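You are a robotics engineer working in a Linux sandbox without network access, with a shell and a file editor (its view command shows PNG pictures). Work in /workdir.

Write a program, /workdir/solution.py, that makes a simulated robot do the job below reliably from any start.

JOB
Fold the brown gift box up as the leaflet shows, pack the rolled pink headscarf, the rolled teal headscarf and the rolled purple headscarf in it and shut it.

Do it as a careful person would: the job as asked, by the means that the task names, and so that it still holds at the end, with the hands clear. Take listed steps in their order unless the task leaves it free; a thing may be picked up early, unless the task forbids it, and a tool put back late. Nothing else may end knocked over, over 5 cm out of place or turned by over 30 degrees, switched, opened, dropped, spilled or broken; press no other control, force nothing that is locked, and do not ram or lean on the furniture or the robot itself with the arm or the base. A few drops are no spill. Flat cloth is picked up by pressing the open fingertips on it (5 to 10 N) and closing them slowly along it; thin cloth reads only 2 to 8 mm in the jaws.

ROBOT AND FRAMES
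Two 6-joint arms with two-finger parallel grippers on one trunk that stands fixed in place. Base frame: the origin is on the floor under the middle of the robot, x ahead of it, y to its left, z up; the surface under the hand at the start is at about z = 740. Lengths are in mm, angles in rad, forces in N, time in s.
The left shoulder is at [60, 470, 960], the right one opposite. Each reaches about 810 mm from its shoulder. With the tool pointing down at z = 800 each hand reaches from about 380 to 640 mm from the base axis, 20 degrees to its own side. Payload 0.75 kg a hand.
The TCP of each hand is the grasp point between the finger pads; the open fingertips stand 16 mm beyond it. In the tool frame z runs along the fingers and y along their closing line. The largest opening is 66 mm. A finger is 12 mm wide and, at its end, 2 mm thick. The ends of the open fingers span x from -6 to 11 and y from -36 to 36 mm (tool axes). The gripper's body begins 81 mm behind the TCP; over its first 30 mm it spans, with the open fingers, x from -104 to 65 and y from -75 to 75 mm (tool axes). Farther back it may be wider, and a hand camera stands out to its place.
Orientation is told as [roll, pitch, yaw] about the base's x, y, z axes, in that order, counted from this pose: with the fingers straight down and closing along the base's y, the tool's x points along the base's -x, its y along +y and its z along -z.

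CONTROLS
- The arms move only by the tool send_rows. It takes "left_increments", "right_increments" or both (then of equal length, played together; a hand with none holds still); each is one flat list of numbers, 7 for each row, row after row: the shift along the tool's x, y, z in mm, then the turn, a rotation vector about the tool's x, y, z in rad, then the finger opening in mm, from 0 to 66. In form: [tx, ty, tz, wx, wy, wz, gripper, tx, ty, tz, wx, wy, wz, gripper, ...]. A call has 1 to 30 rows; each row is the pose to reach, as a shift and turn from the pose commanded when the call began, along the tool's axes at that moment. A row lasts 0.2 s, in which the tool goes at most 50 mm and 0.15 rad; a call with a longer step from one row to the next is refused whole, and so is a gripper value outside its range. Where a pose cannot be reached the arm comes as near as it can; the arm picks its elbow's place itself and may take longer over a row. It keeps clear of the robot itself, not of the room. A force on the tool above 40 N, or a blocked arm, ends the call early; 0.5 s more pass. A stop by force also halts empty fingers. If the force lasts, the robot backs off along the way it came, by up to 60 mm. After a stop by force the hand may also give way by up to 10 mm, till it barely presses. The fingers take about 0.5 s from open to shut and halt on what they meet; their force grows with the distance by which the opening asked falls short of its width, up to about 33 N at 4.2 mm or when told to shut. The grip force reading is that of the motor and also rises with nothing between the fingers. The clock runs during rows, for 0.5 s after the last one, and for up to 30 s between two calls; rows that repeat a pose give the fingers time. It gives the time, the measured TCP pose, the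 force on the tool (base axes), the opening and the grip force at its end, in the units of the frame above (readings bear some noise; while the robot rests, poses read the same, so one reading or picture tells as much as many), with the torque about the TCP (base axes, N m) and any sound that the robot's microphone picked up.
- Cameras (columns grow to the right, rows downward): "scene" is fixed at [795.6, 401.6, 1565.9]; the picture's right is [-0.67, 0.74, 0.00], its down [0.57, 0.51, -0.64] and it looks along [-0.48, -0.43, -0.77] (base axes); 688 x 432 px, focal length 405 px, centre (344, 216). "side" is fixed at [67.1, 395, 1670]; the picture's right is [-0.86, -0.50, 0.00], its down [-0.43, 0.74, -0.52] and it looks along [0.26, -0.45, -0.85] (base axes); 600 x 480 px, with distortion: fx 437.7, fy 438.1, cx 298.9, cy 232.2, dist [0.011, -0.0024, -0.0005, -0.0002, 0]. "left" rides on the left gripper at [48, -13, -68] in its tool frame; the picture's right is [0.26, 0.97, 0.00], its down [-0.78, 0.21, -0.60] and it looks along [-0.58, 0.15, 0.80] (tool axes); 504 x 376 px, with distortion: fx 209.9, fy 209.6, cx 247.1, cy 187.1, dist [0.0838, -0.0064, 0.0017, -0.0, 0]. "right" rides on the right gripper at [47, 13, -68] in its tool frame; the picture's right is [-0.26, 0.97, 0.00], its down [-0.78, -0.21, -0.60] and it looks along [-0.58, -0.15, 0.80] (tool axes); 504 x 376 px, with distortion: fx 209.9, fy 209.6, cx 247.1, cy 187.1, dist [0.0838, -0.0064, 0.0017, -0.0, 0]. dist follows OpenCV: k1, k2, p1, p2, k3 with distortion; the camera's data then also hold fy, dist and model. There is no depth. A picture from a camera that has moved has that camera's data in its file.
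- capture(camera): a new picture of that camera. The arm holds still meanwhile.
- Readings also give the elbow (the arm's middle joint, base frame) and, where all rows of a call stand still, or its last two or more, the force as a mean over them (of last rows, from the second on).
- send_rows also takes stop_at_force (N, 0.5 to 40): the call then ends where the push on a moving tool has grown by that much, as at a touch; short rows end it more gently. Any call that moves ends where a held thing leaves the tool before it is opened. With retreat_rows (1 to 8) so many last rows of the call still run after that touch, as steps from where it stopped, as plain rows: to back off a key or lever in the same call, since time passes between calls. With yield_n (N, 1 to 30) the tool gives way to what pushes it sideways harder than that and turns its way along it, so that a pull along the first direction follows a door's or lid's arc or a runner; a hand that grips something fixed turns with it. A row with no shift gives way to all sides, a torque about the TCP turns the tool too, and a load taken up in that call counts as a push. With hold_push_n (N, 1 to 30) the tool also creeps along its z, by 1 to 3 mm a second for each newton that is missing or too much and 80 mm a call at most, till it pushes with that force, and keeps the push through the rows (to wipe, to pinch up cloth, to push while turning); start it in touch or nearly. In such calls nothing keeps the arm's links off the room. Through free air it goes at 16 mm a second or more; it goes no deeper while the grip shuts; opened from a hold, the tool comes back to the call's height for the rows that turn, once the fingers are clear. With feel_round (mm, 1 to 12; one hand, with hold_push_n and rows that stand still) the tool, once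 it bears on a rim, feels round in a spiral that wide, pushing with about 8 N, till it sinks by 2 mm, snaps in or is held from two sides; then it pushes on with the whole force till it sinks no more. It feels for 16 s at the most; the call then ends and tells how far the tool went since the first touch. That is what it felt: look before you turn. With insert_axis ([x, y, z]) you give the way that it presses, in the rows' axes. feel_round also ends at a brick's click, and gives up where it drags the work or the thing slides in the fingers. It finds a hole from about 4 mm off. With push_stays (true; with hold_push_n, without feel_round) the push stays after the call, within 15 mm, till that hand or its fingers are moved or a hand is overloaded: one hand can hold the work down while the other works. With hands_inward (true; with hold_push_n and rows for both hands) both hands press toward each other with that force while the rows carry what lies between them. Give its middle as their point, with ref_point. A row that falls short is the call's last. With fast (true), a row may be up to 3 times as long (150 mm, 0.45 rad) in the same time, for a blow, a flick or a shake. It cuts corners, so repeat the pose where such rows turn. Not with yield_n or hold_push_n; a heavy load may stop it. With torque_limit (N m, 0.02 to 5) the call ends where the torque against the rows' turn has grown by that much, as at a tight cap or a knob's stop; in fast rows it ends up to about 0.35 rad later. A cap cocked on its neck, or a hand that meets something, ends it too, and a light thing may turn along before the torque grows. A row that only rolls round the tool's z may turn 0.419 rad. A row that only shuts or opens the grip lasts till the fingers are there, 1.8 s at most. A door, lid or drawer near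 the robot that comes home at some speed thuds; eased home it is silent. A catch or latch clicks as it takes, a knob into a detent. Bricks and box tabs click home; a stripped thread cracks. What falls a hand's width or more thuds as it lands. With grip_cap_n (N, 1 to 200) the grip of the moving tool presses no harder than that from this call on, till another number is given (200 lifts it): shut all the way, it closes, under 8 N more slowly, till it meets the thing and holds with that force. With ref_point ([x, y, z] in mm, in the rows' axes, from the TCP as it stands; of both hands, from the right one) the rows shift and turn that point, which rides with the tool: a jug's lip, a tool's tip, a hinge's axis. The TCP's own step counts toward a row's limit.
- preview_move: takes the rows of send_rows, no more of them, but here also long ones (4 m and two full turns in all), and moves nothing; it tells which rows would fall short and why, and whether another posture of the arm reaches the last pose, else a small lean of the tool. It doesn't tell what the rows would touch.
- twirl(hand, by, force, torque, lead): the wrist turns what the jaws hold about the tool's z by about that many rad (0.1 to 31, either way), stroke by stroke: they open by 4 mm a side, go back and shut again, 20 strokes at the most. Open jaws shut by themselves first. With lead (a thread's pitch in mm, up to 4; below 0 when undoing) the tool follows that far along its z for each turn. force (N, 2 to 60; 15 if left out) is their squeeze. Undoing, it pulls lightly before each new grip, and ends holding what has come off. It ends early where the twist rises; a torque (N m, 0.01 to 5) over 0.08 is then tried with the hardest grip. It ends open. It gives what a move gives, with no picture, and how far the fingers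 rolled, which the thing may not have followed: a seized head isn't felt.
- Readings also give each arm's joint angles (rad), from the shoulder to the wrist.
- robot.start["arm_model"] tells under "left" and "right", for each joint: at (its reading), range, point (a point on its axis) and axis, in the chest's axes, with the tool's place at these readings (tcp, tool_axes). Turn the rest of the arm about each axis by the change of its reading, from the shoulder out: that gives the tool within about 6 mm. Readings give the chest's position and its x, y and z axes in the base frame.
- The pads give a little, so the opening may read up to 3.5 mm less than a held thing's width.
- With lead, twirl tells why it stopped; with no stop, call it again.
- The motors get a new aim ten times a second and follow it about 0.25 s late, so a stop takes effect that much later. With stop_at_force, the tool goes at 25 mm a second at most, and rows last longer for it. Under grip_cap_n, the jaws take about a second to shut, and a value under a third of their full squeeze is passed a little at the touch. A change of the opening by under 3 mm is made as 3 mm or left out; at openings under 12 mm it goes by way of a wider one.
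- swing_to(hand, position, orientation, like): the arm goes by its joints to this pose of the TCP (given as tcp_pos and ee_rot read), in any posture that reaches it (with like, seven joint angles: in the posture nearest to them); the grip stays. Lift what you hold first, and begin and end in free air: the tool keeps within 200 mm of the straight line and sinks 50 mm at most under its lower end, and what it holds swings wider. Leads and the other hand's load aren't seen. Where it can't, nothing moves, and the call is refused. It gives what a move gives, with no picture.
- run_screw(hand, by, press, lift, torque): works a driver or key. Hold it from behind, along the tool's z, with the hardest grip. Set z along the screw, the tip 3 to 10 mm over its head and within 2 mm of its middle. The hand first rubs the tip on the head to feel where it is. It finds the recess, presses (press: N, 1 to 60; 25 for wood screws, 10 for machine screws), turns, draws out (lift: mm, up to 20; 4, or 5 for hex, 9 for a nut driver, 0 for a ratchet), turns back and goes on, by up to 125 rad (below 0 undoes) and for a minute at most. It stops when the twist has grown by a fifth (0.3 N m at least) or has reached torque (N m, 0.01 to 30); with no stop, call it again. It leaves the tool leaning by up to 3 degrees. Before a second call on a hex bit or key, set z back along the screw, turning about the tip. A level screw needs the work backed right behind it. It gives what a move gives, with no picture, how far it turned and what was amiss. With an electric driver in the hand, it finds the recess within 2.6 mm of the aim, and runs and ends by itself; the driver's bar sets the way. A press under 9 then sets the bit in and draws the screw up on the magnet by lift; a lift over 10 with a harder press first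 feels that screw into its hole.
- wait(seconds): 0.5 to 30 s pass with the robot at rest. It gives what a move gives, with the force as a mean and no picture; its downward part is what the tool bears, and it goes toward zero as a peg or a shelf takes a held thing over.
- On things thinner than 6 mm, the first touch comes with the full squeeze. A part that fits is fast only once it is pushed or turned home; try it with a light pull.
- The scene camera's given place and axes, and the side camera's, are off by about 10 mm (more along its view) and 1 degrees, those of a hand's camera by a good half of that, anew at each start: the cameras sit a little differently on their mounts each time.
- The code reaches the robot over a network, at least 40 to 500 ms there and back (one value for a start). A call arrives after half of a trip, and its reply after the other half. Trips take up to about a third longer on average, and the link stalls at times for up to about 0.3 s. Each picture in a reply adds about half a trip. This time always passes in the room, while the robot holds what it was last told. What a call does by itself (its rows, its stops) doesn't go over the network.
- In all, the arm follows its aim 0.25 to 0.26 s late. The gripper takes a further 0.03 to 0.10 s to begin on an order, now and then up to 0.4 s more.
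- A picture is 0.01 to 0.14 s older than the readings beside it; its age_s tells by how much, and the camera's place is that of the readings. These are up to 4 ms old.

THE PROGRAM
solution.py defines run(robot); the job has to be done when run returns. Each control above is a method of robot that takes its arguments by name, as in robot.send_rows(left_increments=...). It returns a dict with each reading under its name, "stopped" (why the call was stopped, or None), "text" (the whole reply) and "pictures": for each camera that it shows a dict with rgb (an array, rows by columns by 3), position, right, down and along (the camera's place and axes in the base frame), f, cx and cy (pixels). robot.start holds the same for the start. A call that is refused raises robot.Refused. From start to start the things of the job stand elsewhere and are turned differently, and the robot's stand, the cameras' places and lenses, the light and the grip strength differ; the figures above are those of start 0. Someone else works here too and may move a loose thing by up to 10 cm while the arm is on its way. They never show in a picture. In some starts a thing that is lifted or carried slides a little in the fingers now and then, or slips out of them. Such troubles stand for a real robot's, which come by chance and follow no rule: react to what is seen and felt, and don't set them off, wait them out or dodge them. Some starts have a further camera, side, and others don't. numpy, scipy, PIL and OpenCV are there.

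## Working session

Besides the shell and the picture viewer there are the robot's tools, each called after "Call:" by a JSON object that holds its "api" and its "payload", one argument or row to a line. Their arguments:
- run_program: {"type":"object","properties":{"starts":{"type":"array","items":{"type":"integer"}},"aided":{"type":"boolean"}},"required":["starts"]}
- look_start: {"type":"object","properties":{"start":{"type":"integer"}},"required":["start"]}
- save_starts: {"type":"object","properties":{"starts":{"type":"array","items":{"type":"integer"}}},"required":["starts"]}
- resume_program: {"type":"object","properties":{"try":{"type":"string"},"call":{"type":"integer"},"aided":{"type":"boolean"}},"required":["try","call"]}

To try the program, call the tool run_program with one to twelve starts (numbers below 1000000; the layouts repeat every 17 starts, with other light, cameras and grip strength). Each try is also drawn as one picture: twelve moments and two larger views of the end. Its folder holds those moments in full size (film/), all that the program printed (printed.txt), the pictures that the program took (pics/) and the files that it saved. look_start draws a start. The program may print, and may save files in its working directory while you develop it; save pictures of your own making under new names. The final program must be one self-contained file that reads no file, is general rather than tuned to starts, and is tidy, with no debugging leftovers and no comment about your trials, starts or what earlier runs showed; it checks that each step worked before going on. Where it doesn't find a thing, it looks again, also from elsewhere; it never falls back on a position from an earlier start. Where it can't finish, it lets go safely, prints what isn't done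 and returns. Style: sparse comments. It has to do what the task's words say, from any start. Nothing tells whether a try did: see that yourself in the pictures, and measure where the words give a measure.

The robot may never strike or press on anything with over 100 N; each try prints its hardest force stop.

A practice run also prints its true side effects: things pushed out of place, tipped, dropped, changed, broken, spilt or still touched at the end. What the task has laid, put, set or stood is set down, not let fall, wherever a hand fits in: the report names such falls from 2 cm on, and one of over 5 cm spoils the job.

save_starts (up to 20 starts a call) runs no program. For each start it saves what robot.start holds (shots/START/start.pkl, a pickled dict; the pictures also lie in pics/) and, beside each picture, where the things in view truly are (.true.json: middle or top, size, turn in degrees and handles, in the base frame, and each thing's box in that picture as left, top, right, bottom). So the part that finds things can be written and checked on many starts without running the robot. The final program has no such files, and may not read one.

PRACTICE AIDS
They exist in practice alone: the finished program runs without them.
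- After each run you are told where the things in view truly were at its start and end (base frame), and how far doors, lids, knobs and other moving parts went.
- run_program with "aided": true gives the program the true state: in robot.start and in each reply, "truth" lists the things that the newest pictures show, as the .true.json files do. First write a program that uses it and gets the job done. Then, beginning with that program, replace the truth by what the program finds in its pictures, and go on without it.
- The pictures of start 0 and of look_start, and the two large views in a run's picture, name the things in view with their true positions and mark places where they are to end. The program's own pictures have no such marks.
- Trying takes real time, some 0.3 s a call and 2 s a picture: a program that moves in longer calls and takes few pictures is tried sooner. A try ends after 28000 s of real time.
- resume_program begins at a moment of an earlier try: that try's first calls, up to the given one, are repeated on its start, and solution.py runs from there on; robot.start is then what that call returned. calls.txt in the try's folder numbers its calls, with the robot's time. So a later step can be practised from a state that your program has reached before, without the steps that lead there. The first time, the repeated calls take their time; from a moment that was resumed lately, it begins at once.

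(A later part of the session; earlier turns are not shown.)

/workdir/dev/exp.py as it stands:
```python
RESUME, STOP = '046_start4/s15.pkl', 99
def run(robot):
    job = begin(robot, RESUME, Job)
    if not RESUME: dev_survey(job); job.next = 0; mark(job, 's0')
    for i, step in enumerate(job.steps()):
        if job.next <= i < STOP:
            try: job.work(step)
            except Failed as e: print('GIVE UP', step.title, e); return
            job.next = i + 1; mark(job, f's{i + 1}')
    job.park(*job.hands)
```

```bash
cd /workdir; ls; wc -l src/*; cat build.sh go.sh
```

```text
__pycache__
backup
build.sh
dev
go.sh
pics
runs
shots
solution.py
src
start0
tab.py
   159 src/10_kin.py
   111 src/20_rig.py
   126 src/30_view.py
   158 src/40_box.py
   133 src/45_room.py
   137 src/47_find.py
   153 src/48_fit.py
   298 src/50_moves.py
   107 src/55_look.py
   304 src/60_fold.py
   148 src/70_lid.py
   158 src/80_pack.py
   125 src/90_job.py
  2117 total
#!/bin/bash
cd /workdir; cat src/*.py "$@" > solution.py; python3 -m py_compile solution.py
#!/bin/bash
# go.sh [RESUME|None] [STOP]
cd /workdir; r=None; [ "$1" != None ] && r="'$1'"
sed -i "1s|.*|RESUME, STOP = $r, ${2:-99}|" dev/exp.py; ./build.sh dev/dbg.py dev/exp.py
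```

```bash
cd /workdir; cat src/10_kin.py src/20_rig.py
```

```text
"""Folds a mailer box from its flat blank, packs three rolled scarves in it and shuts it."""
import re
from dataclasses import dataclass
from itertools import product
from typing import Callable

import cv2
import numpy as np
from scipy.ndimage import binary_closing, map_coordinates
from scipy.optimize import least_squares
from scipy.spatial import cKDTree
from scipy.spatial.transform import Rotation

TABLE = 740.0
UP = np.array([0.0, 0.0, 1.0])
rad = np.radians


class Failed(Exception):
    pass


# ---------------------------------------------------------------- geometry

def vec(*v):
    return np.array(v, float)


def unit(v):
    return v / (np.sqrt((v * v).sum(-1, keepdims=True)) + 1e-12)


def cross(a, b):
    return vec(a[1] * b[2] - a[2] * b[1], a[2] * b[0] - a[0] * b[2], a[0] * b[1] - a[1] * b[0])


def turn(v):
    return cv2.Rodrigues(np.asarray(v, float))[0]


def turn_of(R):
    return Rotation.from_matrix(R).as_rotvec()


def rot_y(a):
    c, s = np.cos(a), np.sin(a)
    return np.array([[c, 0, s], [0, 1, 0], [-s, 0, c]])


def rot_z(a):
    c, s = np.cos(a), np.sin(a)
    return np.array([[c, -s, 0], [s, c, 0], [0, 0, 1]])


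def aim(z, x):
    """Tool axes with the fingers along z and the camera side towards x."""
    z = unit(vec(*z))
    x = unit(vec(*x) - z * np.dot(x, z))
    return np.array([x, cross(z, x), z]).T


def wrap(a, period=2 * np.pi):
    return (a + period / 2) % period - period / 2


# ---------------------------------------------------------------- arms

UPPER, FORE, REACH, TOOL, CRANK = 305.94, 300.0, 604.3, 199.7, 0.1974
Q_LOW = vec(-2.9, -1.7, 0.33, -2.9, 0.25, -2.95)
Q_HIGH = vec(2.9, 1.17, 3.0, 2.9, 2.12, 2.95)
STIFF = vec(70, 190, 190, 60, 110, 20)
BAND = vec(7, 12, 7, 4, 4, 7) / 1000
SAG = vec(0, 10, 3, 0, 4, 0) / 1000
TIP_X, TIP_Z = 2.6, 16.0


class Hand:
    """One arm. Its joints read off by `offset`, and trail their aim by `sag` and friction."""

    def __init__(self, name, reading):
        self.name = name
        self.side = 1 if name == "left" else -1
        self.shoulder = vec(60, 470 * self.side, 960)
        self.offset, self.shift, self.lean = np.zeros(6), np.zeros(3), np.eye(3)
        self.eye = vec(47.65, -12.75 * self.side, -68.4)
        self.eye_axes = np.array([[0.2558 * self.side, 0.9667, 0], [-0.7757, 0.2053 * self.side, -0.5967],
                                  [-0.5769, 0.1526 * self.side, 0.8024]]).T
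        self.sag, self.way, self.load = SAG.copy(), np.zeros(6), np.zeros(6)
        self.read(reading)
        self.aimed = self.q.copy()
        self.goal = self.q.copy()
        self.grip, self.holding, self.laden = float(np.clip(self.width, 0, 66)), None, False

    def read(self, r):
        mirror = vec(-1, 1, 1, -1, 1, -1) if self.side > 0 else 1
        self.q = np.array(r[self.name + "_joint angles"])[[0, 1, 3, 4, 5, 6]] * mirror
        self.width = r[self.name + "_width"]
        self.squeeze = r[self.name + "_grip_force"]
        self.force = np.array(r[self.name + "_force"], float)

    def chain(self, q):
        base = rot_z(q[0])
        fore = base @ rot_y(q[1] + q[2])
        R = fore @ rot_z(q[3]) @ rot_y(q[4]) @ rot_z(q[5])
        elbow = UPPER * (base @ rot_y(q[1] + CRANK))[:, 2]
        return elbow, elbow + FORE * fore[:, 2], R

    def nominal(self, q):
        _, wrist, R = self.chain(q)
        return self.shoulder + wrist + TOOL * R[:, 2], R

    def pose(self, q=None):
        _, wrist, R = self.chain((self.q if q is None else q) + self.offset)
        return self.shoulder + self.shift + self.lean @ (wrist + TOOL * R[:, 2]), self.lean @ R

    def solve(self, p, R, slack=0.0):
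        """The joint readings for a true pose, or None if it is out of reach by more than slack."""
        w = self.lean.T @ (p - TOOL * R[:, 2] - self.shoulder - self.shift)
        if not 100 < np.linalg.norm(w) < REACH + slack:
            return None
        d = min(np.linalg.norm(w), REACH)
        swing, dip = np.arctan2(w[1], w[0]), np.arctan2(np.hypot(w[0], w[1]), w[2])
        upper = dip - np.arccos((UPPER ** 2 + d * d - FORE ** 2) / (2 * UPPER * d))
        fore = dip + np.arccos((FORE ** 2 + d * d - UPPER ** 2) / (2 * FORE * d))
        M = (self.lean @ rot_z(swing) @ rot_y(fore)).T @ R
        q = vec(swing, upper - CRANK, fore - upper + CRANK, np.arctan2(M[1, 2], M[0, 2]),
                np.arccos(np.clip(M[2, 2], -1, 1)), np.arctan2(M[2, 1], -M[2, 0])) - self.offset
        legal = np.clip(q, Q_LOW, Q_HIGH)
        return legal if np.abs(legal - q).max() <= slack / 250 else None

    def jacobian(self, q, point=(TIP_X, 0, TIP_Z)):
        at = lambda p, R: p + R @ point
        here = at(*self.nominal(q))
        return np.stack([(at(*self.nominal(q + e)) - here) * 1e4 for e in np.eye(6) * 1e-4], 1)

    def give(self, q, force):
        """How far beyond a posture the joints have to be aimed for the tips to push with a force."""
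        return self.jacobian(q).T @ force / 1000 / STIFF

    def stride(self, path, length):
        """The longest step on a joint path, as a share of what a row may go."""
        poses = [self.nominal(q) for q in path]
        return max(max(np.linalg.norm(b - a) / length, np.linalg.norm(turn_of(A.T @ B)) / 0.135)
                   for (a, A), (b, B) in zip(poses, poses[1:]))

    def learn(self, change):
        self.sag = np.clip(self.sag + change, SAG - 0.02, SAG + 0.02)

    def tip(self):
        p, R = self.pose()
        return p + R @ (TIP_X, 0, TIP_Z)

    def drift(self):
        """How far the box has dragged a hand that holds it down."""
        return np.zeros(3) if self.holding is None else (self.tip() - self.anchor) * (1, 1, 0)

    def eye_pose(self, q=None):
        p, R = self.pose(q)
        return p + R @ self.eye, R @ self.eye_axes


class Rig:
    """Plays joint paths on the robot, leading each joint by its friction."""

    def __init__(self, robot):
        self.robot = robot
        self.left, self.right = self.hands = [Hand(n, robot.start) for n in ("left", "right")]
        self.heard = ""

    def other(self, hand):
        return self.right if hand is self.left else self.left

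    def note(self, reply):
        for hand in self.hands:
            hand.read(reply)
        self.heard += " ".join(line for line in reply["text"].split("\n") if "click" in line)
        return reply

    @staticmethod
    def lead(hand, path, push):
        aims, here, way = [], hand.q, hand.way
        forces = np.broadcast_to(0 if push is None else push, (len(path), 3))
        for i, (q, _) in enumerate(path):
            step = q - here
            moving = (np.abs(step) > 0.0015) & (hand.holding is None)
            way = np.where(moving, np.sign(step), way if i or hand.holding is not None else 0)
            here = np.where(moving, q, here)
            a = q - hand.sag + BAND * way + hand.load
            if push is not None:
                a = a + hand.give(q, forces[i])
            aims.append(a)
        hand.way = way
        return aims

    def play(self, paths, push=None, **options):
        """paths: {hand: [(joints, opening), ...]}; push: {hand: force that its tips put on the world}."""
        push = push or {}
        count = max(map(len, paths.values()))
        paths = {h: list(p) + [p[-1]] * (count - len(p)) for h, p in paths.items()}
        before = {h: h.q.copy() for h in paths}
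        aims = {h: self.lead(h, p, push.get(h)) for h, p in paths.items()}
        self.stream({h: list(zip(aims[h], [grip for _, grip in paths[h]])) for h in paths}, options)
        for h, path in paths.items():
            h.goal = path[-1][0]
            if h not in push and not h.load.any():
                moved = (np.abs(h.q - before[h]) > 0.004) & (h.way != 0)
                h.learn(np.where(moved, 0.4, 0) * np.clip(h.q - h.goal, -0.015, 0.015))

    def stream(self, aims, options, first=44):
        """Sends aims as rows of legal length, and goes on where a call ended because a grip lost touch."""
        rows = {h: [(h.aimed, h.grip)] for h in aims}
        for i, targets in enumerate(zip(*aims.values())):
            parts = 0
            while not parts or max(h.stride(line, 44 if i else first) for h, line in lines.items()) > 1:
                parts += 1
                lines = {h: np.linspace(rows[h][-1][0], q, parts + 1) for h, (q, _) in zip(aims, targets)}
            for h, (_, grip) in zip(aims, targets):
                rows[h] += [(q, grip) for q in lines[h][1:]]
        for i in range(1, len(rows[h]), 30):
            args = {}
            for h in rows:
                p0, R0 = h.nominal(h.aimed)
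                flat = []
                for a, grip in rows[h][i:i + 30]:
                    p, R = h.nominal(a)
                    flat += [*(R0.T @ (p - p0)), *turn_of(R0.T @ R), np.clip(grip, 0, 66)]
                args[h.name + "_increments"] = [float(x) for x in flat]
                h.aimed, h.grip = a, grip
            reply = self.note(self.robot.send_rows(**args, **options))
            if not reply["stopped"] and "out of reach" not in reply["text"]:
                continue
            self.trouble(reply)
            if lost := re.search(r"stopped in row (\d+).*left the tool", reply["text"]):
                rest = {h: path[i + int(lost[1]) - 1:] for h, path in rows.items()}
                count = len(rest[h])
                for h in self.hands:
                    rest.setdefault(h, [(h.aimed, h.grip)] * count)
                    h.aimed = h.q.copy()
                return self.stream(rest, options, first=9)
            self.realign()
            raise Failed(reply["stopped"] or "a pose was out of reach")

    def realign(self):
        """After a call that was cut short, tells each arm to stay where it is."""
        for hand in self.hands:
            hand.aimed, hand.goal, hand.load = hand.q.copy(), hand.q.copy(), np.zeros(6)
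            p, R = hand.nominal(hand.q)
            angles = Rotation.from_matrix(R * (-1, 1, -1)).as_euler("xyz")
            try:
                self.note(self.robot.swing_to(hand=hand.name, position=p.tolist(), orientation=angles.tolist()))
            except self.robot.Refused:
                pass

    def trouble(self, reply):
        pass

    def settle(self, *hands, within=1.2, tries=4):
        for _ in range(tries):
            off = [h for h in hands if self.miss(h) > within]
            if not off:
                return
            for h in off:
                stuck = np.abs(h.q - h.goal) > 0.002
                h.learn(np.where(stuck, 0.5, 0) * np.clip(h.q - h.goal, -0.01, 0.01))
            self.play({h: [(h.goal, h.grip)] for h in off})

    @staticmethod
    def miss(hand):
        (p, R), (g, G) = hand.pose(), hand.pose(hand.goal)
        return max(np.linalg.norm(p + R @ (0, y, TIP_Z) - g - G @ (0, y, TIP_Z)) for y in (-30, 30))
```

```bash
cd /workdir; cat src/30_view.py src/40_box.py src/45_room.py
```

```text
# ---------------------------------------------------------------- pictures

CELL = 4.0
PLAN = np.stack(np.meshgrid(np.arange(120, 800, CELL), np.arange(-640, 640, CELL), [TABLE], indexing="ij"), -1)[:, :, 0]
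CARD_TINT = 0.45 + 0.06j


def sample(image, uv, order=1):
    return map_coordinates(image, [uv[..., 1], uv[..., 0]], order=order, mode="nearest")


def peak(score, steps):
    """Place and height of the best score along each row, to a fraction of a step."""
    k = score.argmax(1).clip(1, len(steps) - 2)
    a, b, c = (score[np.arange(len(k)), k + d] for d in (-1, 0, 1))
    return steps[k] + (steps[1] - steps[0]) * np.clip(0.5 * (a - c) / np.minimum(a - 2 * b + c, -1e-6), -1, 1), b


class View:
    """A picture, with its colours told as the way they differ from the table's grey."""

    def __init__(self, data, hand=None, grey=None):
        self.rgb = np.asarray(data["rgb"])
        self.focal = vec(data["f"], data.get("fy", data["f"]))
        self.centre = vec(data["cx"], data["cy"])
        self.dist = np.array(data.get("dist", np.zeros(5)), float)
        self.hand = hand
        if hand:
            self.q, self.width = hand.q.copy(), hand.width
            self.p, self.R = hand.eye_pose()
        else:
            self.p = np.array(data["position"], float)
            self.R = np.stack([data[k] for k in ("right", "down", "along")], 1).astype(float)
        f = cv2.GaussianBlur(self.rgb.astype(np.float32), (0, 0), 0.8)
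        self.smooth = f
        self.warm, self.light = f[..., 0] - f[..., 2], f.mean(2)
        self.red, g, b = np.log(f + 4).transpose(2, 0, 1)
        self.tint = self.red - b + 1j * (g - (self.red + b) / 2)
        dark = (f.max(2) < 0.42 * np.percentile(f.max(2), 75)) & (np.abs(self.tint) < 0.45)
        dark = cv2.morphologyEx(dark.astype(np.uint8), cv2.MORPH_OPEN, np.ones((7, 7), np.uint8))
        self.hidden = cv2.dilate(dark, np.ones((9, 9), np.uint8))
        self.grey = self.table_tint() if grey is None else grey
        self.tint -= self.grey

    def table_tint(self):
        uv = self.project(PLAN[40:90, 25:-25].reshape(-1, 3))
        u, v = uv[self.clear(uv)].astype(int).T
        tints = np.r_[self.tint[v, u], 0]
        tints = tints[np.abs(tints.imag) < 0.08]
        tints = tints[np.abs(tints.real - np.percentile(tints.real, 20, method="nearest")) < 0.08]
        return np.median(tints.real) + 1j * np.median(tints.imag)

    def card(self):
        return np.clip(self.tint.real / CARD_TINT.real, 0, 1) * (np.abs(self.tint.imag - 0.13 * self.tint.real) < 0.1)

    def colour(self, hue):
        return np.clip(np.abs(self.tint) / 0.2 - 0.5, 0, 1) * (np.abs(wrap(np.angle(self.tint) - hue)) < rad(24))

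    def seen(self, image, points):
        """An image's values at points in the room; 0 where these are out of sight."""
        uv = self.project(points)
        return sample(image, uv) * self.clear(uv)

    def project(self, points, p=None, R=None):
        c = (points - (self.p if p is None else p)) @ (self.R if R is None else R)
        xy = c[..., :2] / np.maximum(c[..., 2:], 1e-3)
        x, y = xy[..., 0], xy[..., 1]
        k1, k2, p1, p2, k3 = self.dist
        r = np.minimum(x * x + y * y, 4)
        s = 1 + r * (k1 + r * (k2 + r * k3))
        bent = np.stack([x * s + 2 * p1 * x * y + p2 * (r + 2 * x * x), y * s + p1 * (r + 2 * y * y) + 2 * p2 * x * y], -1)
        return self.centre + self.focal * bent

    def inside(self, uv, margin=4):
        h, w = self.light.shape
        return (uv[..., 0] > margin) & (uv[..., 0] < w - 1 - margin) & (uv[..., 1] > margin) & (uv[..., 1] < h - 1 - margin)

    def clear(self, uv):
        return self.inside(uv) & (sample(self.hidden, uv, 0) == 0)


def finger_corners(width, sign, length=32):
    return np.array([(x, sign * (width / 2 + 0.22 + 0.082 * d + t), TIP_Z - d) for d in (0, length)
                     for x in (-2.3 - 0.32 * d, 7.6 + 0.237 * d) for t in (0, 2.1 + 0.266 * d)])


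def finger_edges(view, eye, axes, reach):
    """Points on the fingers' outline (tool frame), where each is seen, and the edge's normal there."""
    points, ahead, middles = [], [], []
    for sign in (-1, 1):
        corners = finger_corners(view.width, sign)
        uv = view.project(corners, eye, axes)
        hull = cv2.convexHull(uv.astype(np.float32), returnPoints=False).ravel()
        for a, b in zip(hull, np.roll(hull, -1)):
            length = np.linalg.norm(uv[a] - uv[b])
            if min(a, b) < 4 and length > 8:
                for t in np.arange(3, length - 2.9, 2 if length < 30 else 4) / length:
                    points.append(corners[a] + (corners[b] - corners[a]) * t)
                    ahead.append(points[-1] + (corners[b] - corners[a]) * 0.01)
                    middles.append(uv.mean(0))
    points = np.array(points)
    uv = view.project(points, eye, axes)
    n = unit(view.project(np.array(ahead), eye, axes) - uv)[:, ::-1] * (1, -1)
    n *= np.sign(((uv - middles) * n).sum(1))[:, None]
    steps = np.arange(-reach, reach + 0.1, 0.5)
    line = uv[:, None] + steps[:, None] * n[:, None]
    level = np.log(view.light + 15)
    off, rise = peak(sample(level, line + n[:, None]) - sample(level, line - n[:, None]), steps)
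    ok = rise > 0.15
    return points[ok], (uv + off[:, None] * n)[ok], n[ok]


def fit_eye(hand, views):
    """Finds the hand camera's true place on the gripper from the fingers' outline."""
    x = np.zeros(6)
    place = lambda x: (hand.eye + x[:3], turn(x[3:]) @ hand.eye_axes)
    for reach in (26, 16, 8, 4, 3):
        seen = [finger_edges(v, *place(x), reach) for v in views]
        error = lambda x: np.concatenate([((v.project(P, *place(x)) - uv) * n).sum(1) / np.sqrt(len(views))
                                          for v, (P, uv, n) in zip(views, seen)] + [x[:3] / 6, x[3:] / 0.012])
        x = least_squares(error, x, loss="cauchy", f_scale=max(reach / 8, 0.5), x_scale="jac").x
    hand.eye, hand.eye_axes = hand.mount = place(x)
    for view in views:
        view.p, view.R = hand.eye_pose(view.q)


# ---------------------------------------------------------------- the box

CARD = 3.0


def mirrored(half):
    return half + [(-x, y) for x, y in half[::-1]]


def box_panels():
    """name: (parent, a point on its crease, its way out from the crease, outline), all in the flat blank."""
    panels = {
        "base": (None, (0, 0), (0, 0), mirrored([(96.5, -71.5), (96.5, 71.5)])),
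        "front": ("base", (0, -71.5), (0, -1), mirrored([(98, -119.5), (98, -71.5)])),
        "top": ("front", (0, -119.5), (0, -1), mirrored([(93.7, -126.3), (94, -119.5)])),
        "inner": ("top", (0, -126.3), (0, -1), mirrored([(91, -172), (93.7, -126.3)])),
        "back": ("base", (0, 71.5), (0, 1), mirrored([(96.7, 71.5), (96.7, 119.5)])),
        "lid": ("back", (0, 119.5), (0, 1), mirrored([(93, 119.5), (93, 252.7)])),
        "flap": ("lid", (0, 252.7), (0, 1), mirrored([(87, 252.7), (76, 292.5)])),
    }
    for s, tag in ((1, "+"), (-1, "-")):
        shape = lambda *corners: [(s * x, y) for x, y in corners][::s]
        panels["side" + tag] = ("base", (s * 96.5, 0), (s, 0), shape((96.5, -68), (144.5, -68), (144.5, 68), (96.5, 68)))
        panels["front ear" + tag] = ("side" + tag, (0, -68), (0, -1),
                                     shape((100, -68), (100, -127.2), (133.3, -127.2), (142.8, -108), (142.8, -68)))
        panels["back ear" + tag] = ("side" + tag, (0, 68), (0, 1),
                                    shape((100, 68), (142.8, 68), (142.8, 104.5), (133, 124), (100, 124)))
        panels["wing" + tag] = ("lid", (s * 92, 0), (s, 0), shape((93, 126.3), (101, 128), (110, 134.3), (120, 147),
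                                                                  (132, 169.5), (132, 231), (93, 245.8)))
    return panels


PANELS = box_panels()
RIM = [(0, -172), (35, -172), (37, -175), (69, -175), (71, -172), (91, -172), (94, -119.5), (98, -119.5), None,
       (100, -127.2), (133.3, -127.2), (142.8, -108), (142.8, -68), (144.5, -68), (144.5, 68), (142.8, 68),
       (142.8, 104.5), (133, 124), (100, 124), None, (93, 126.3), (101, 128), (110, 134.3), (120, 147), (132, 169.5),
       (132, 231), (93, 245.8), (93, 252.7), (87, 252.7), (76, 292.5), (0, 292.5), None,
       (35, -67), (35, -62.3), (71, -62.3), (71, -67), (35, -67)]


def rim_points(step=4):
    """Points on the flat blank's upper rim and the way out of the card at each."""
    points, outs = [], []
    for a, b in zip(RIM, RIM[1:]):
        if a and b and (length := np.hypot(b[0] - a[0], b[1] - a[1])) > 12:
            t = (vec(*b) - a) / length
            for s in np.arange(3, length - 2.9, step):
                for side in (1, -1):
                    points.append((*((a + t * s) * (side, 1)), CARD))
                    outs.append((side * t[1], -t[0], 0))
    return np.array(points), np.array(outs)


RIM_POINTS, RIM_OUTS = rim_points()


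def family(name):
    return [name] + [n for child, panel in PANELS.items() if panel[0] == name for n in family(child)]


class Box:
    def __init__(self, x, y, yaw, angles=None):
        self.x, self.y, self.yaw = x, y, yaw
        self.angles = dict.fromkeys(PANELS, 0.0) | (angles or {})

    def copy(self, **angles):
        return Box(self.x, self.y, self.yaw, self.angles | angles)

    @property
    def R(self):
        return rot_z(self.yaw)

    def at(self, *p):
        return vec(self.x, self.y, TABLE) + np.asarray(p[0] if len(p) == 1 else p, float) @ self.R.T

    def way(self, *d):
        return self.R @ vec(*d)

    def frames(self):
        """For each panel the turn and shift that take it from the flat blank into the room."""
        frames = {"base": (self.R, self.at(0, 0, 0))}
        for name, (parent, crease, out, _) in PANELS.items():
            if parent:
                R, t = frames[parent]
                fold = turn(vec(out[1], -out[0], 0) * rad(self.angles[name]))
                pivot = vec(*crease, CARD / 2)
                frames[name] = R @ fold, t + R @ (pivot - fold @ pivot)
        return frames

    def points(self, names=PANELS):
        frames = self.frames()
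        return np.vstack([PANEL_POINTS[n] @ frames[n][0].T + frames[n][1] for n in names])


def panel_points(outline, step=10):
    corners = np.array(outline, np.float32)
    axes = [np.linspace(a, b, int((b - a) / step) + 2) for a, b in zip(corners.min(0), corners.max(0))]
    grid = [(x, y) for x in axes[0] for y in axes[1] if cv2.pointPolygonTest(corners, (x, y), True) > -0.1]
    return np.array([(x, y, CARD / 2) for x, y in grid + outline])


PANEL_POINTS = {name: panel_points(panel[3]) for name, panel in PANELS.items()}


def fit_flat(view, box, reaches=(24, 16, 10, 6, 4, 3, 3)):
    """The camera's true pose, fitted to the flat blank's rim: place, axes, information and points used."""
    P, out = box.at(RIM_POINTS), RIM_OUTS @ box.R.T
    along = np.cross(out, UP)
    p, R = view.p, view.R
    for reach in reaches:
        uv = view.project(P, p, R)
        n = unit(view.project(P + along / 2, p, R) - uv)[:, ::-1] * (1, -1)
        n *= np.sign(((view.project(P + out / 2, p, R) - uv) * n).sum(1))[:, None]
        steps = np.arange(-reach, reach + 0.1, 0.5)
        line = uv[:, None] + steps[:, None] * n[:, None]
        drop = sample(view.warm, line - 1.5 * n[:, None]) - sample(view.warm, line + 1.5 * n[:, None])
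        off, height = peak(drop * view.clear(line), steps)
        ok = (height > 12) & view.clear(uv) & ((P - p) @ R[:, 2] > 20)
        J = np.stack([((view.project(P, p + e[:3], turn(e[3:]) @ R) - uv) * n).sum(1) / e.sum()
                      for e in np.diag([0.1] * 3 + [1e-4] * 3)], 1)
        weight = ok * 1.0
        for _ in range(8):
            info = (J.T * weight) @ J
            x = np.linalg.solve(info + np.diag([1e-3] * 3 + [100] * 3) * reach, (J.T * weight) @ off)
            weight = ok / (1 + ((off - J @ x) / max(reach / 8, 0.5)) ** 2)
        p, R = p + x[:3], turn(x[3:]) @ R
    return p, R, info, int((weight > 0.5).sum())


def calibrate(hands, views, box):
    """Finds both arms' reading errors and the blank's place from hand pictures of the flat blank."""
    fits = []
    for view in views:
        p, R, info, count = fit_flat(view, box)
        if count > 50:
            spread = np.linalg.inv(info + np.diag([1e-4] * 3 + [1] * 3)) * 0.3 + np.diag([0.6 ** 2] * 3 + [0.0015 ** 2] * 3)
            fits.append((view, p, R, np.linalg.cholesky(np.linalg.inv(spread)).T))
    prior = vec(*[.012, .008, .008, .05, .035, .03, 9, 9, 1.5, .003, .003, .008, .008, .008] * 2, 50, 50, .3)
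    tip, middle = vec(TIP_X, 0, TIP_Z), box.at(0, 0, 0)

    def errors(x):
        for h, v in zip(hands, (x[:14], x[14:28])):
            h.offset, h.shift, h.lean = v[:6].copy(), v[6:9].copy(), turn([v[9], v[10], 0])
            h.eye, h.eye_axes = tip + turn(v[11:]) @ (h.mount[0] - tip), turn(v[11:]) @ h.mount[1]
        B = rot_z(x[30])
        out = []
        for view, p, R, weight in fits:
            q, Q = view.hand.eye_pose(view.q)
            out.append(weight @ np.r_[B.T @ (q - middle - (x[28], x[29], 0)) + middle - p, turn_of(B.T @ Q @ R.T)])
        return np.concatenate(out + [x / prior])

    x = least_squares(errors, np.zeros(31), loss="soft_l1", f_scale=1.5, x_scale=prior).x
    misfit = np.sqrt((errors(x)[:-31].reshape(-1, 6) ** 2).mean(1))
    for view in views:
        view.p, view.R = view.hand.eye_pose(view.q)
    return Box(box.x + x[28], box.y + x[29], box.yaw + x[30]), [f[0] for f, m in zip(fits, misfit) if m < 2.5], misfit


# ---------------------------------------------------------------- clearance

def outside(d):
    """Signed distance from a block, given how far a point is beyond its three pairs of faces."""
    return np.sqrt((np.maximum(d, 0) ** 2).sum(0)) + np.minimum(d.max(0), 0)


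def solid_gap(points, low, high):
    """Signed distance from each point to the nearest of some upright blocks."""
    points = points.T[:, None]
    return outside(np.maximum(low.T[..., None] - points, points - high.T[..., None])).min(0)


def skin(low, high, step=22):
    """Points on a block's edges."""
    axes = [np.linspace(a, b, int((b - a) / step) + 2) for a, b in zip(low, high)]
    grid = np.stack(np.meshgrid(*axes), -1).reshape(-1, 3)
    return grid[((grid == low) | (grid == high)).sum(1) >= 2]


BODY = np.array([[(-26, -77, -104), (26, 77, -79)], [(-106, -33, -137), (30, 33, -81)],
                 [(25, -28, -100), (66, 28, -58)], [(-42, -42, -240), (42, 42, -135)]], float)
CARGO = np.array([[(-52, -22, -20), (57, 22, 22)]], float)
BODY_SKIN = np.vstack([skin(*block) for block in BODY])
PLATE = np.array([[(-300, -600, 780), (170, 600, 840)], [(-20, 390, 840), (140, 550, 1000)],
                  [(-20, -550, 840), (140, -390, 1000)]], float)


FINGER_EDGES = np.vstack([finger_corners(0, s, d)[4:] for s in (-1, 1) for d in range(0, 70, 2)])
FINGER_SKIN = np.vstack([finger_corners(0, s, d)[4:] for s in (-1, 1) for d in (0, 15, 30, 48, 65)])


def opened(points, width):
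    return points + np.sign(points) * (0, width / 2, 0)


def finger_gap(points, width):
    """Signed distance from points in the tool frame to the tapering fingers."""
    x, y, d = points[:, 0], np.abs(points[:, 1]) - width / 2, TIP_Z - points[:, 2]
    along = np.clip(d, 0, 97)
    wide = np.minimum(along, 70)
    return outside(np.array([0.95 * np.maximum(-2.3 - 0.32 * wide - x, x - 7.6 - 0.237 * wide), np.maximum(-d, d - 97),
                             np.maximum(0.22 + 0.082 * along - y, 0.95 * (y - np.minimum(2.3 + 0.348 * along, 75 - width / 2)))]))


class Shape:
    """One arm in one posture."""

    def __init__(self, hand, q, width):
        self.p, self.R = hand.pose(q)
        self.width, self.blocks = width, np.vstack([BODY, CARGO]) if hand.laden else BODY
        elbow, wrist, _ = hand.chain(q)
        self.forearm = hand.shoulder + wrist + np.arange(7)[:, None] / 6 * (elbow - wrist)
        self.body = self.p + BODY_SKIN @ self.R.T
        self.fingers = self.p + opened(FINGER_SKIN, width) @ self.R.T

    def gap(self, points):
        points = (points - self.p) @ self.R
        points = points[(np.abs(points - (-20, 0, -110)) < (135, 125, 175)).all(1)]
        if not len(points):
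            return 48.0
        return min(solid_gap(points, self.blocks[:, 0], self.blocks[:, 1]).min(), finger_gap(points, self.width).min())

    def gap_to_arm(self, other):
        between = np.linalg.norm(self.forearm[:, None] - other.forearm, axis=2).min() - 90
        for a, b in ((self, other), (other, self)):
            arm = solid_gap((b.forearm - a.p) @ a.R, BODY[:, 0], BODY[:, 1]).min() - 45
            between = min(between, arm, a.gap(np.vstack([b.body, b.fingers])))
        return between


class Leaflet:
    """The leaning card on its stand: the middle of its foot, and the way it leans back."""
    WIDTH, DEPTH, HEIGHT, LEAN = 420.0, 193.0, 265.0, rad(35)

    def __init__(self, x, y, yaw):
        self.foot, self.R = vec(x, y, TABLE), rot_z(yaw)

    def gap(self, points):
        x, y, z = ((points - self.foot) @ self.R).T
        return outside(np.array([np.maximum(z * np.sin(self.LEAN) - x * np.cos(self.LEAN), x - self.DEPTH - 20),
                                 np.abs(y) - self.WIDTH / 2, z - self.HEIGHT]))


def room_gap(shape, leaflet):
    """How far an arm is from the table, the robot's own stand and the leaflet."""
    points = np.vstack([shape.body, shape.fingers])
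    gaps = [shape.body[:, 2].min() - TABLE - 10, solid_gap(shape.forearm[:4], PLATE[:, 0], PLATE[:, 1]).min() - 40]
    if points[:, 0].min() < 230:
        gaps.append(solid_gap(points, PLATE[:, 0], PLATE[:, 1]).min())
    if leaflet:
        gaps += [leaflet.gap(points).min(), leaflet.gap(shape.forearm).min() - 45]
    return min(gaps)


def ease(q):
    """How far a posture is from the ends of the arm's range, about in millimetres."""
    return min(100 * (q - Q_LOW).min(), 100 * (Q_HIGH - q).min())


def touch_pose(point, R, finger=0, width=0.0):
    """The tool pose that puts a fingertip's lowest corner (finger 0: the point between both) on a point."""
    x = TIP_X - 4.95 * np.clip(R[2, 0] * 10, -1, 1)
    return point - R @ vec(x, finger * (width / 2 + 0.22), TIP_Z), R


def between(a, b, step):
    """Poses from a to b on the straight line, without a."""
    (p0, R0), (p1, R1) = a, b
    r = turn_of(R0.T @ R1)
    n = int(np.ceil(max(np.linalg.norm(p1 - p0) / step, np.linalg.norm(r) * 300 / step, 1)))
    return [(p0 + (p1 - p0) * t, R0 @ turn(r * t)) for t in np.arange(1, n + 1) / n]


def joint_line(a, b, step=0.09):
    n = int(np.ceil(max(np.abs((b - a) * (1.3, 1.3, 1.3, 0.8, 0.8, 0.7)).max() / step, 1)))
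    return [a + (b - a) * t for t in np.arange(1, n + 1) / n]


def raised(pose, by):
    return pose[0] + by * UP, pose[1]


def backed(pose, box, name, width=0.0):
    """Backs the fingers off a panel's outer face until they just touch it; also tells how far."""
    (p, R), (F, t) = pose, box.frames()[name]
    points = (p + opened(FINGER_EDGES, width) @ R.T - t) @ F
    corners = np.array(PANELS[name][3])
    over = np.all((points[:, :2] > corners.min(0)) & (points[:, :2] < corners.max(0)), axis=1)
    depth = points[over, 2].max(initial=0)
    return (p - depth * F[:, 2], R), depth
```

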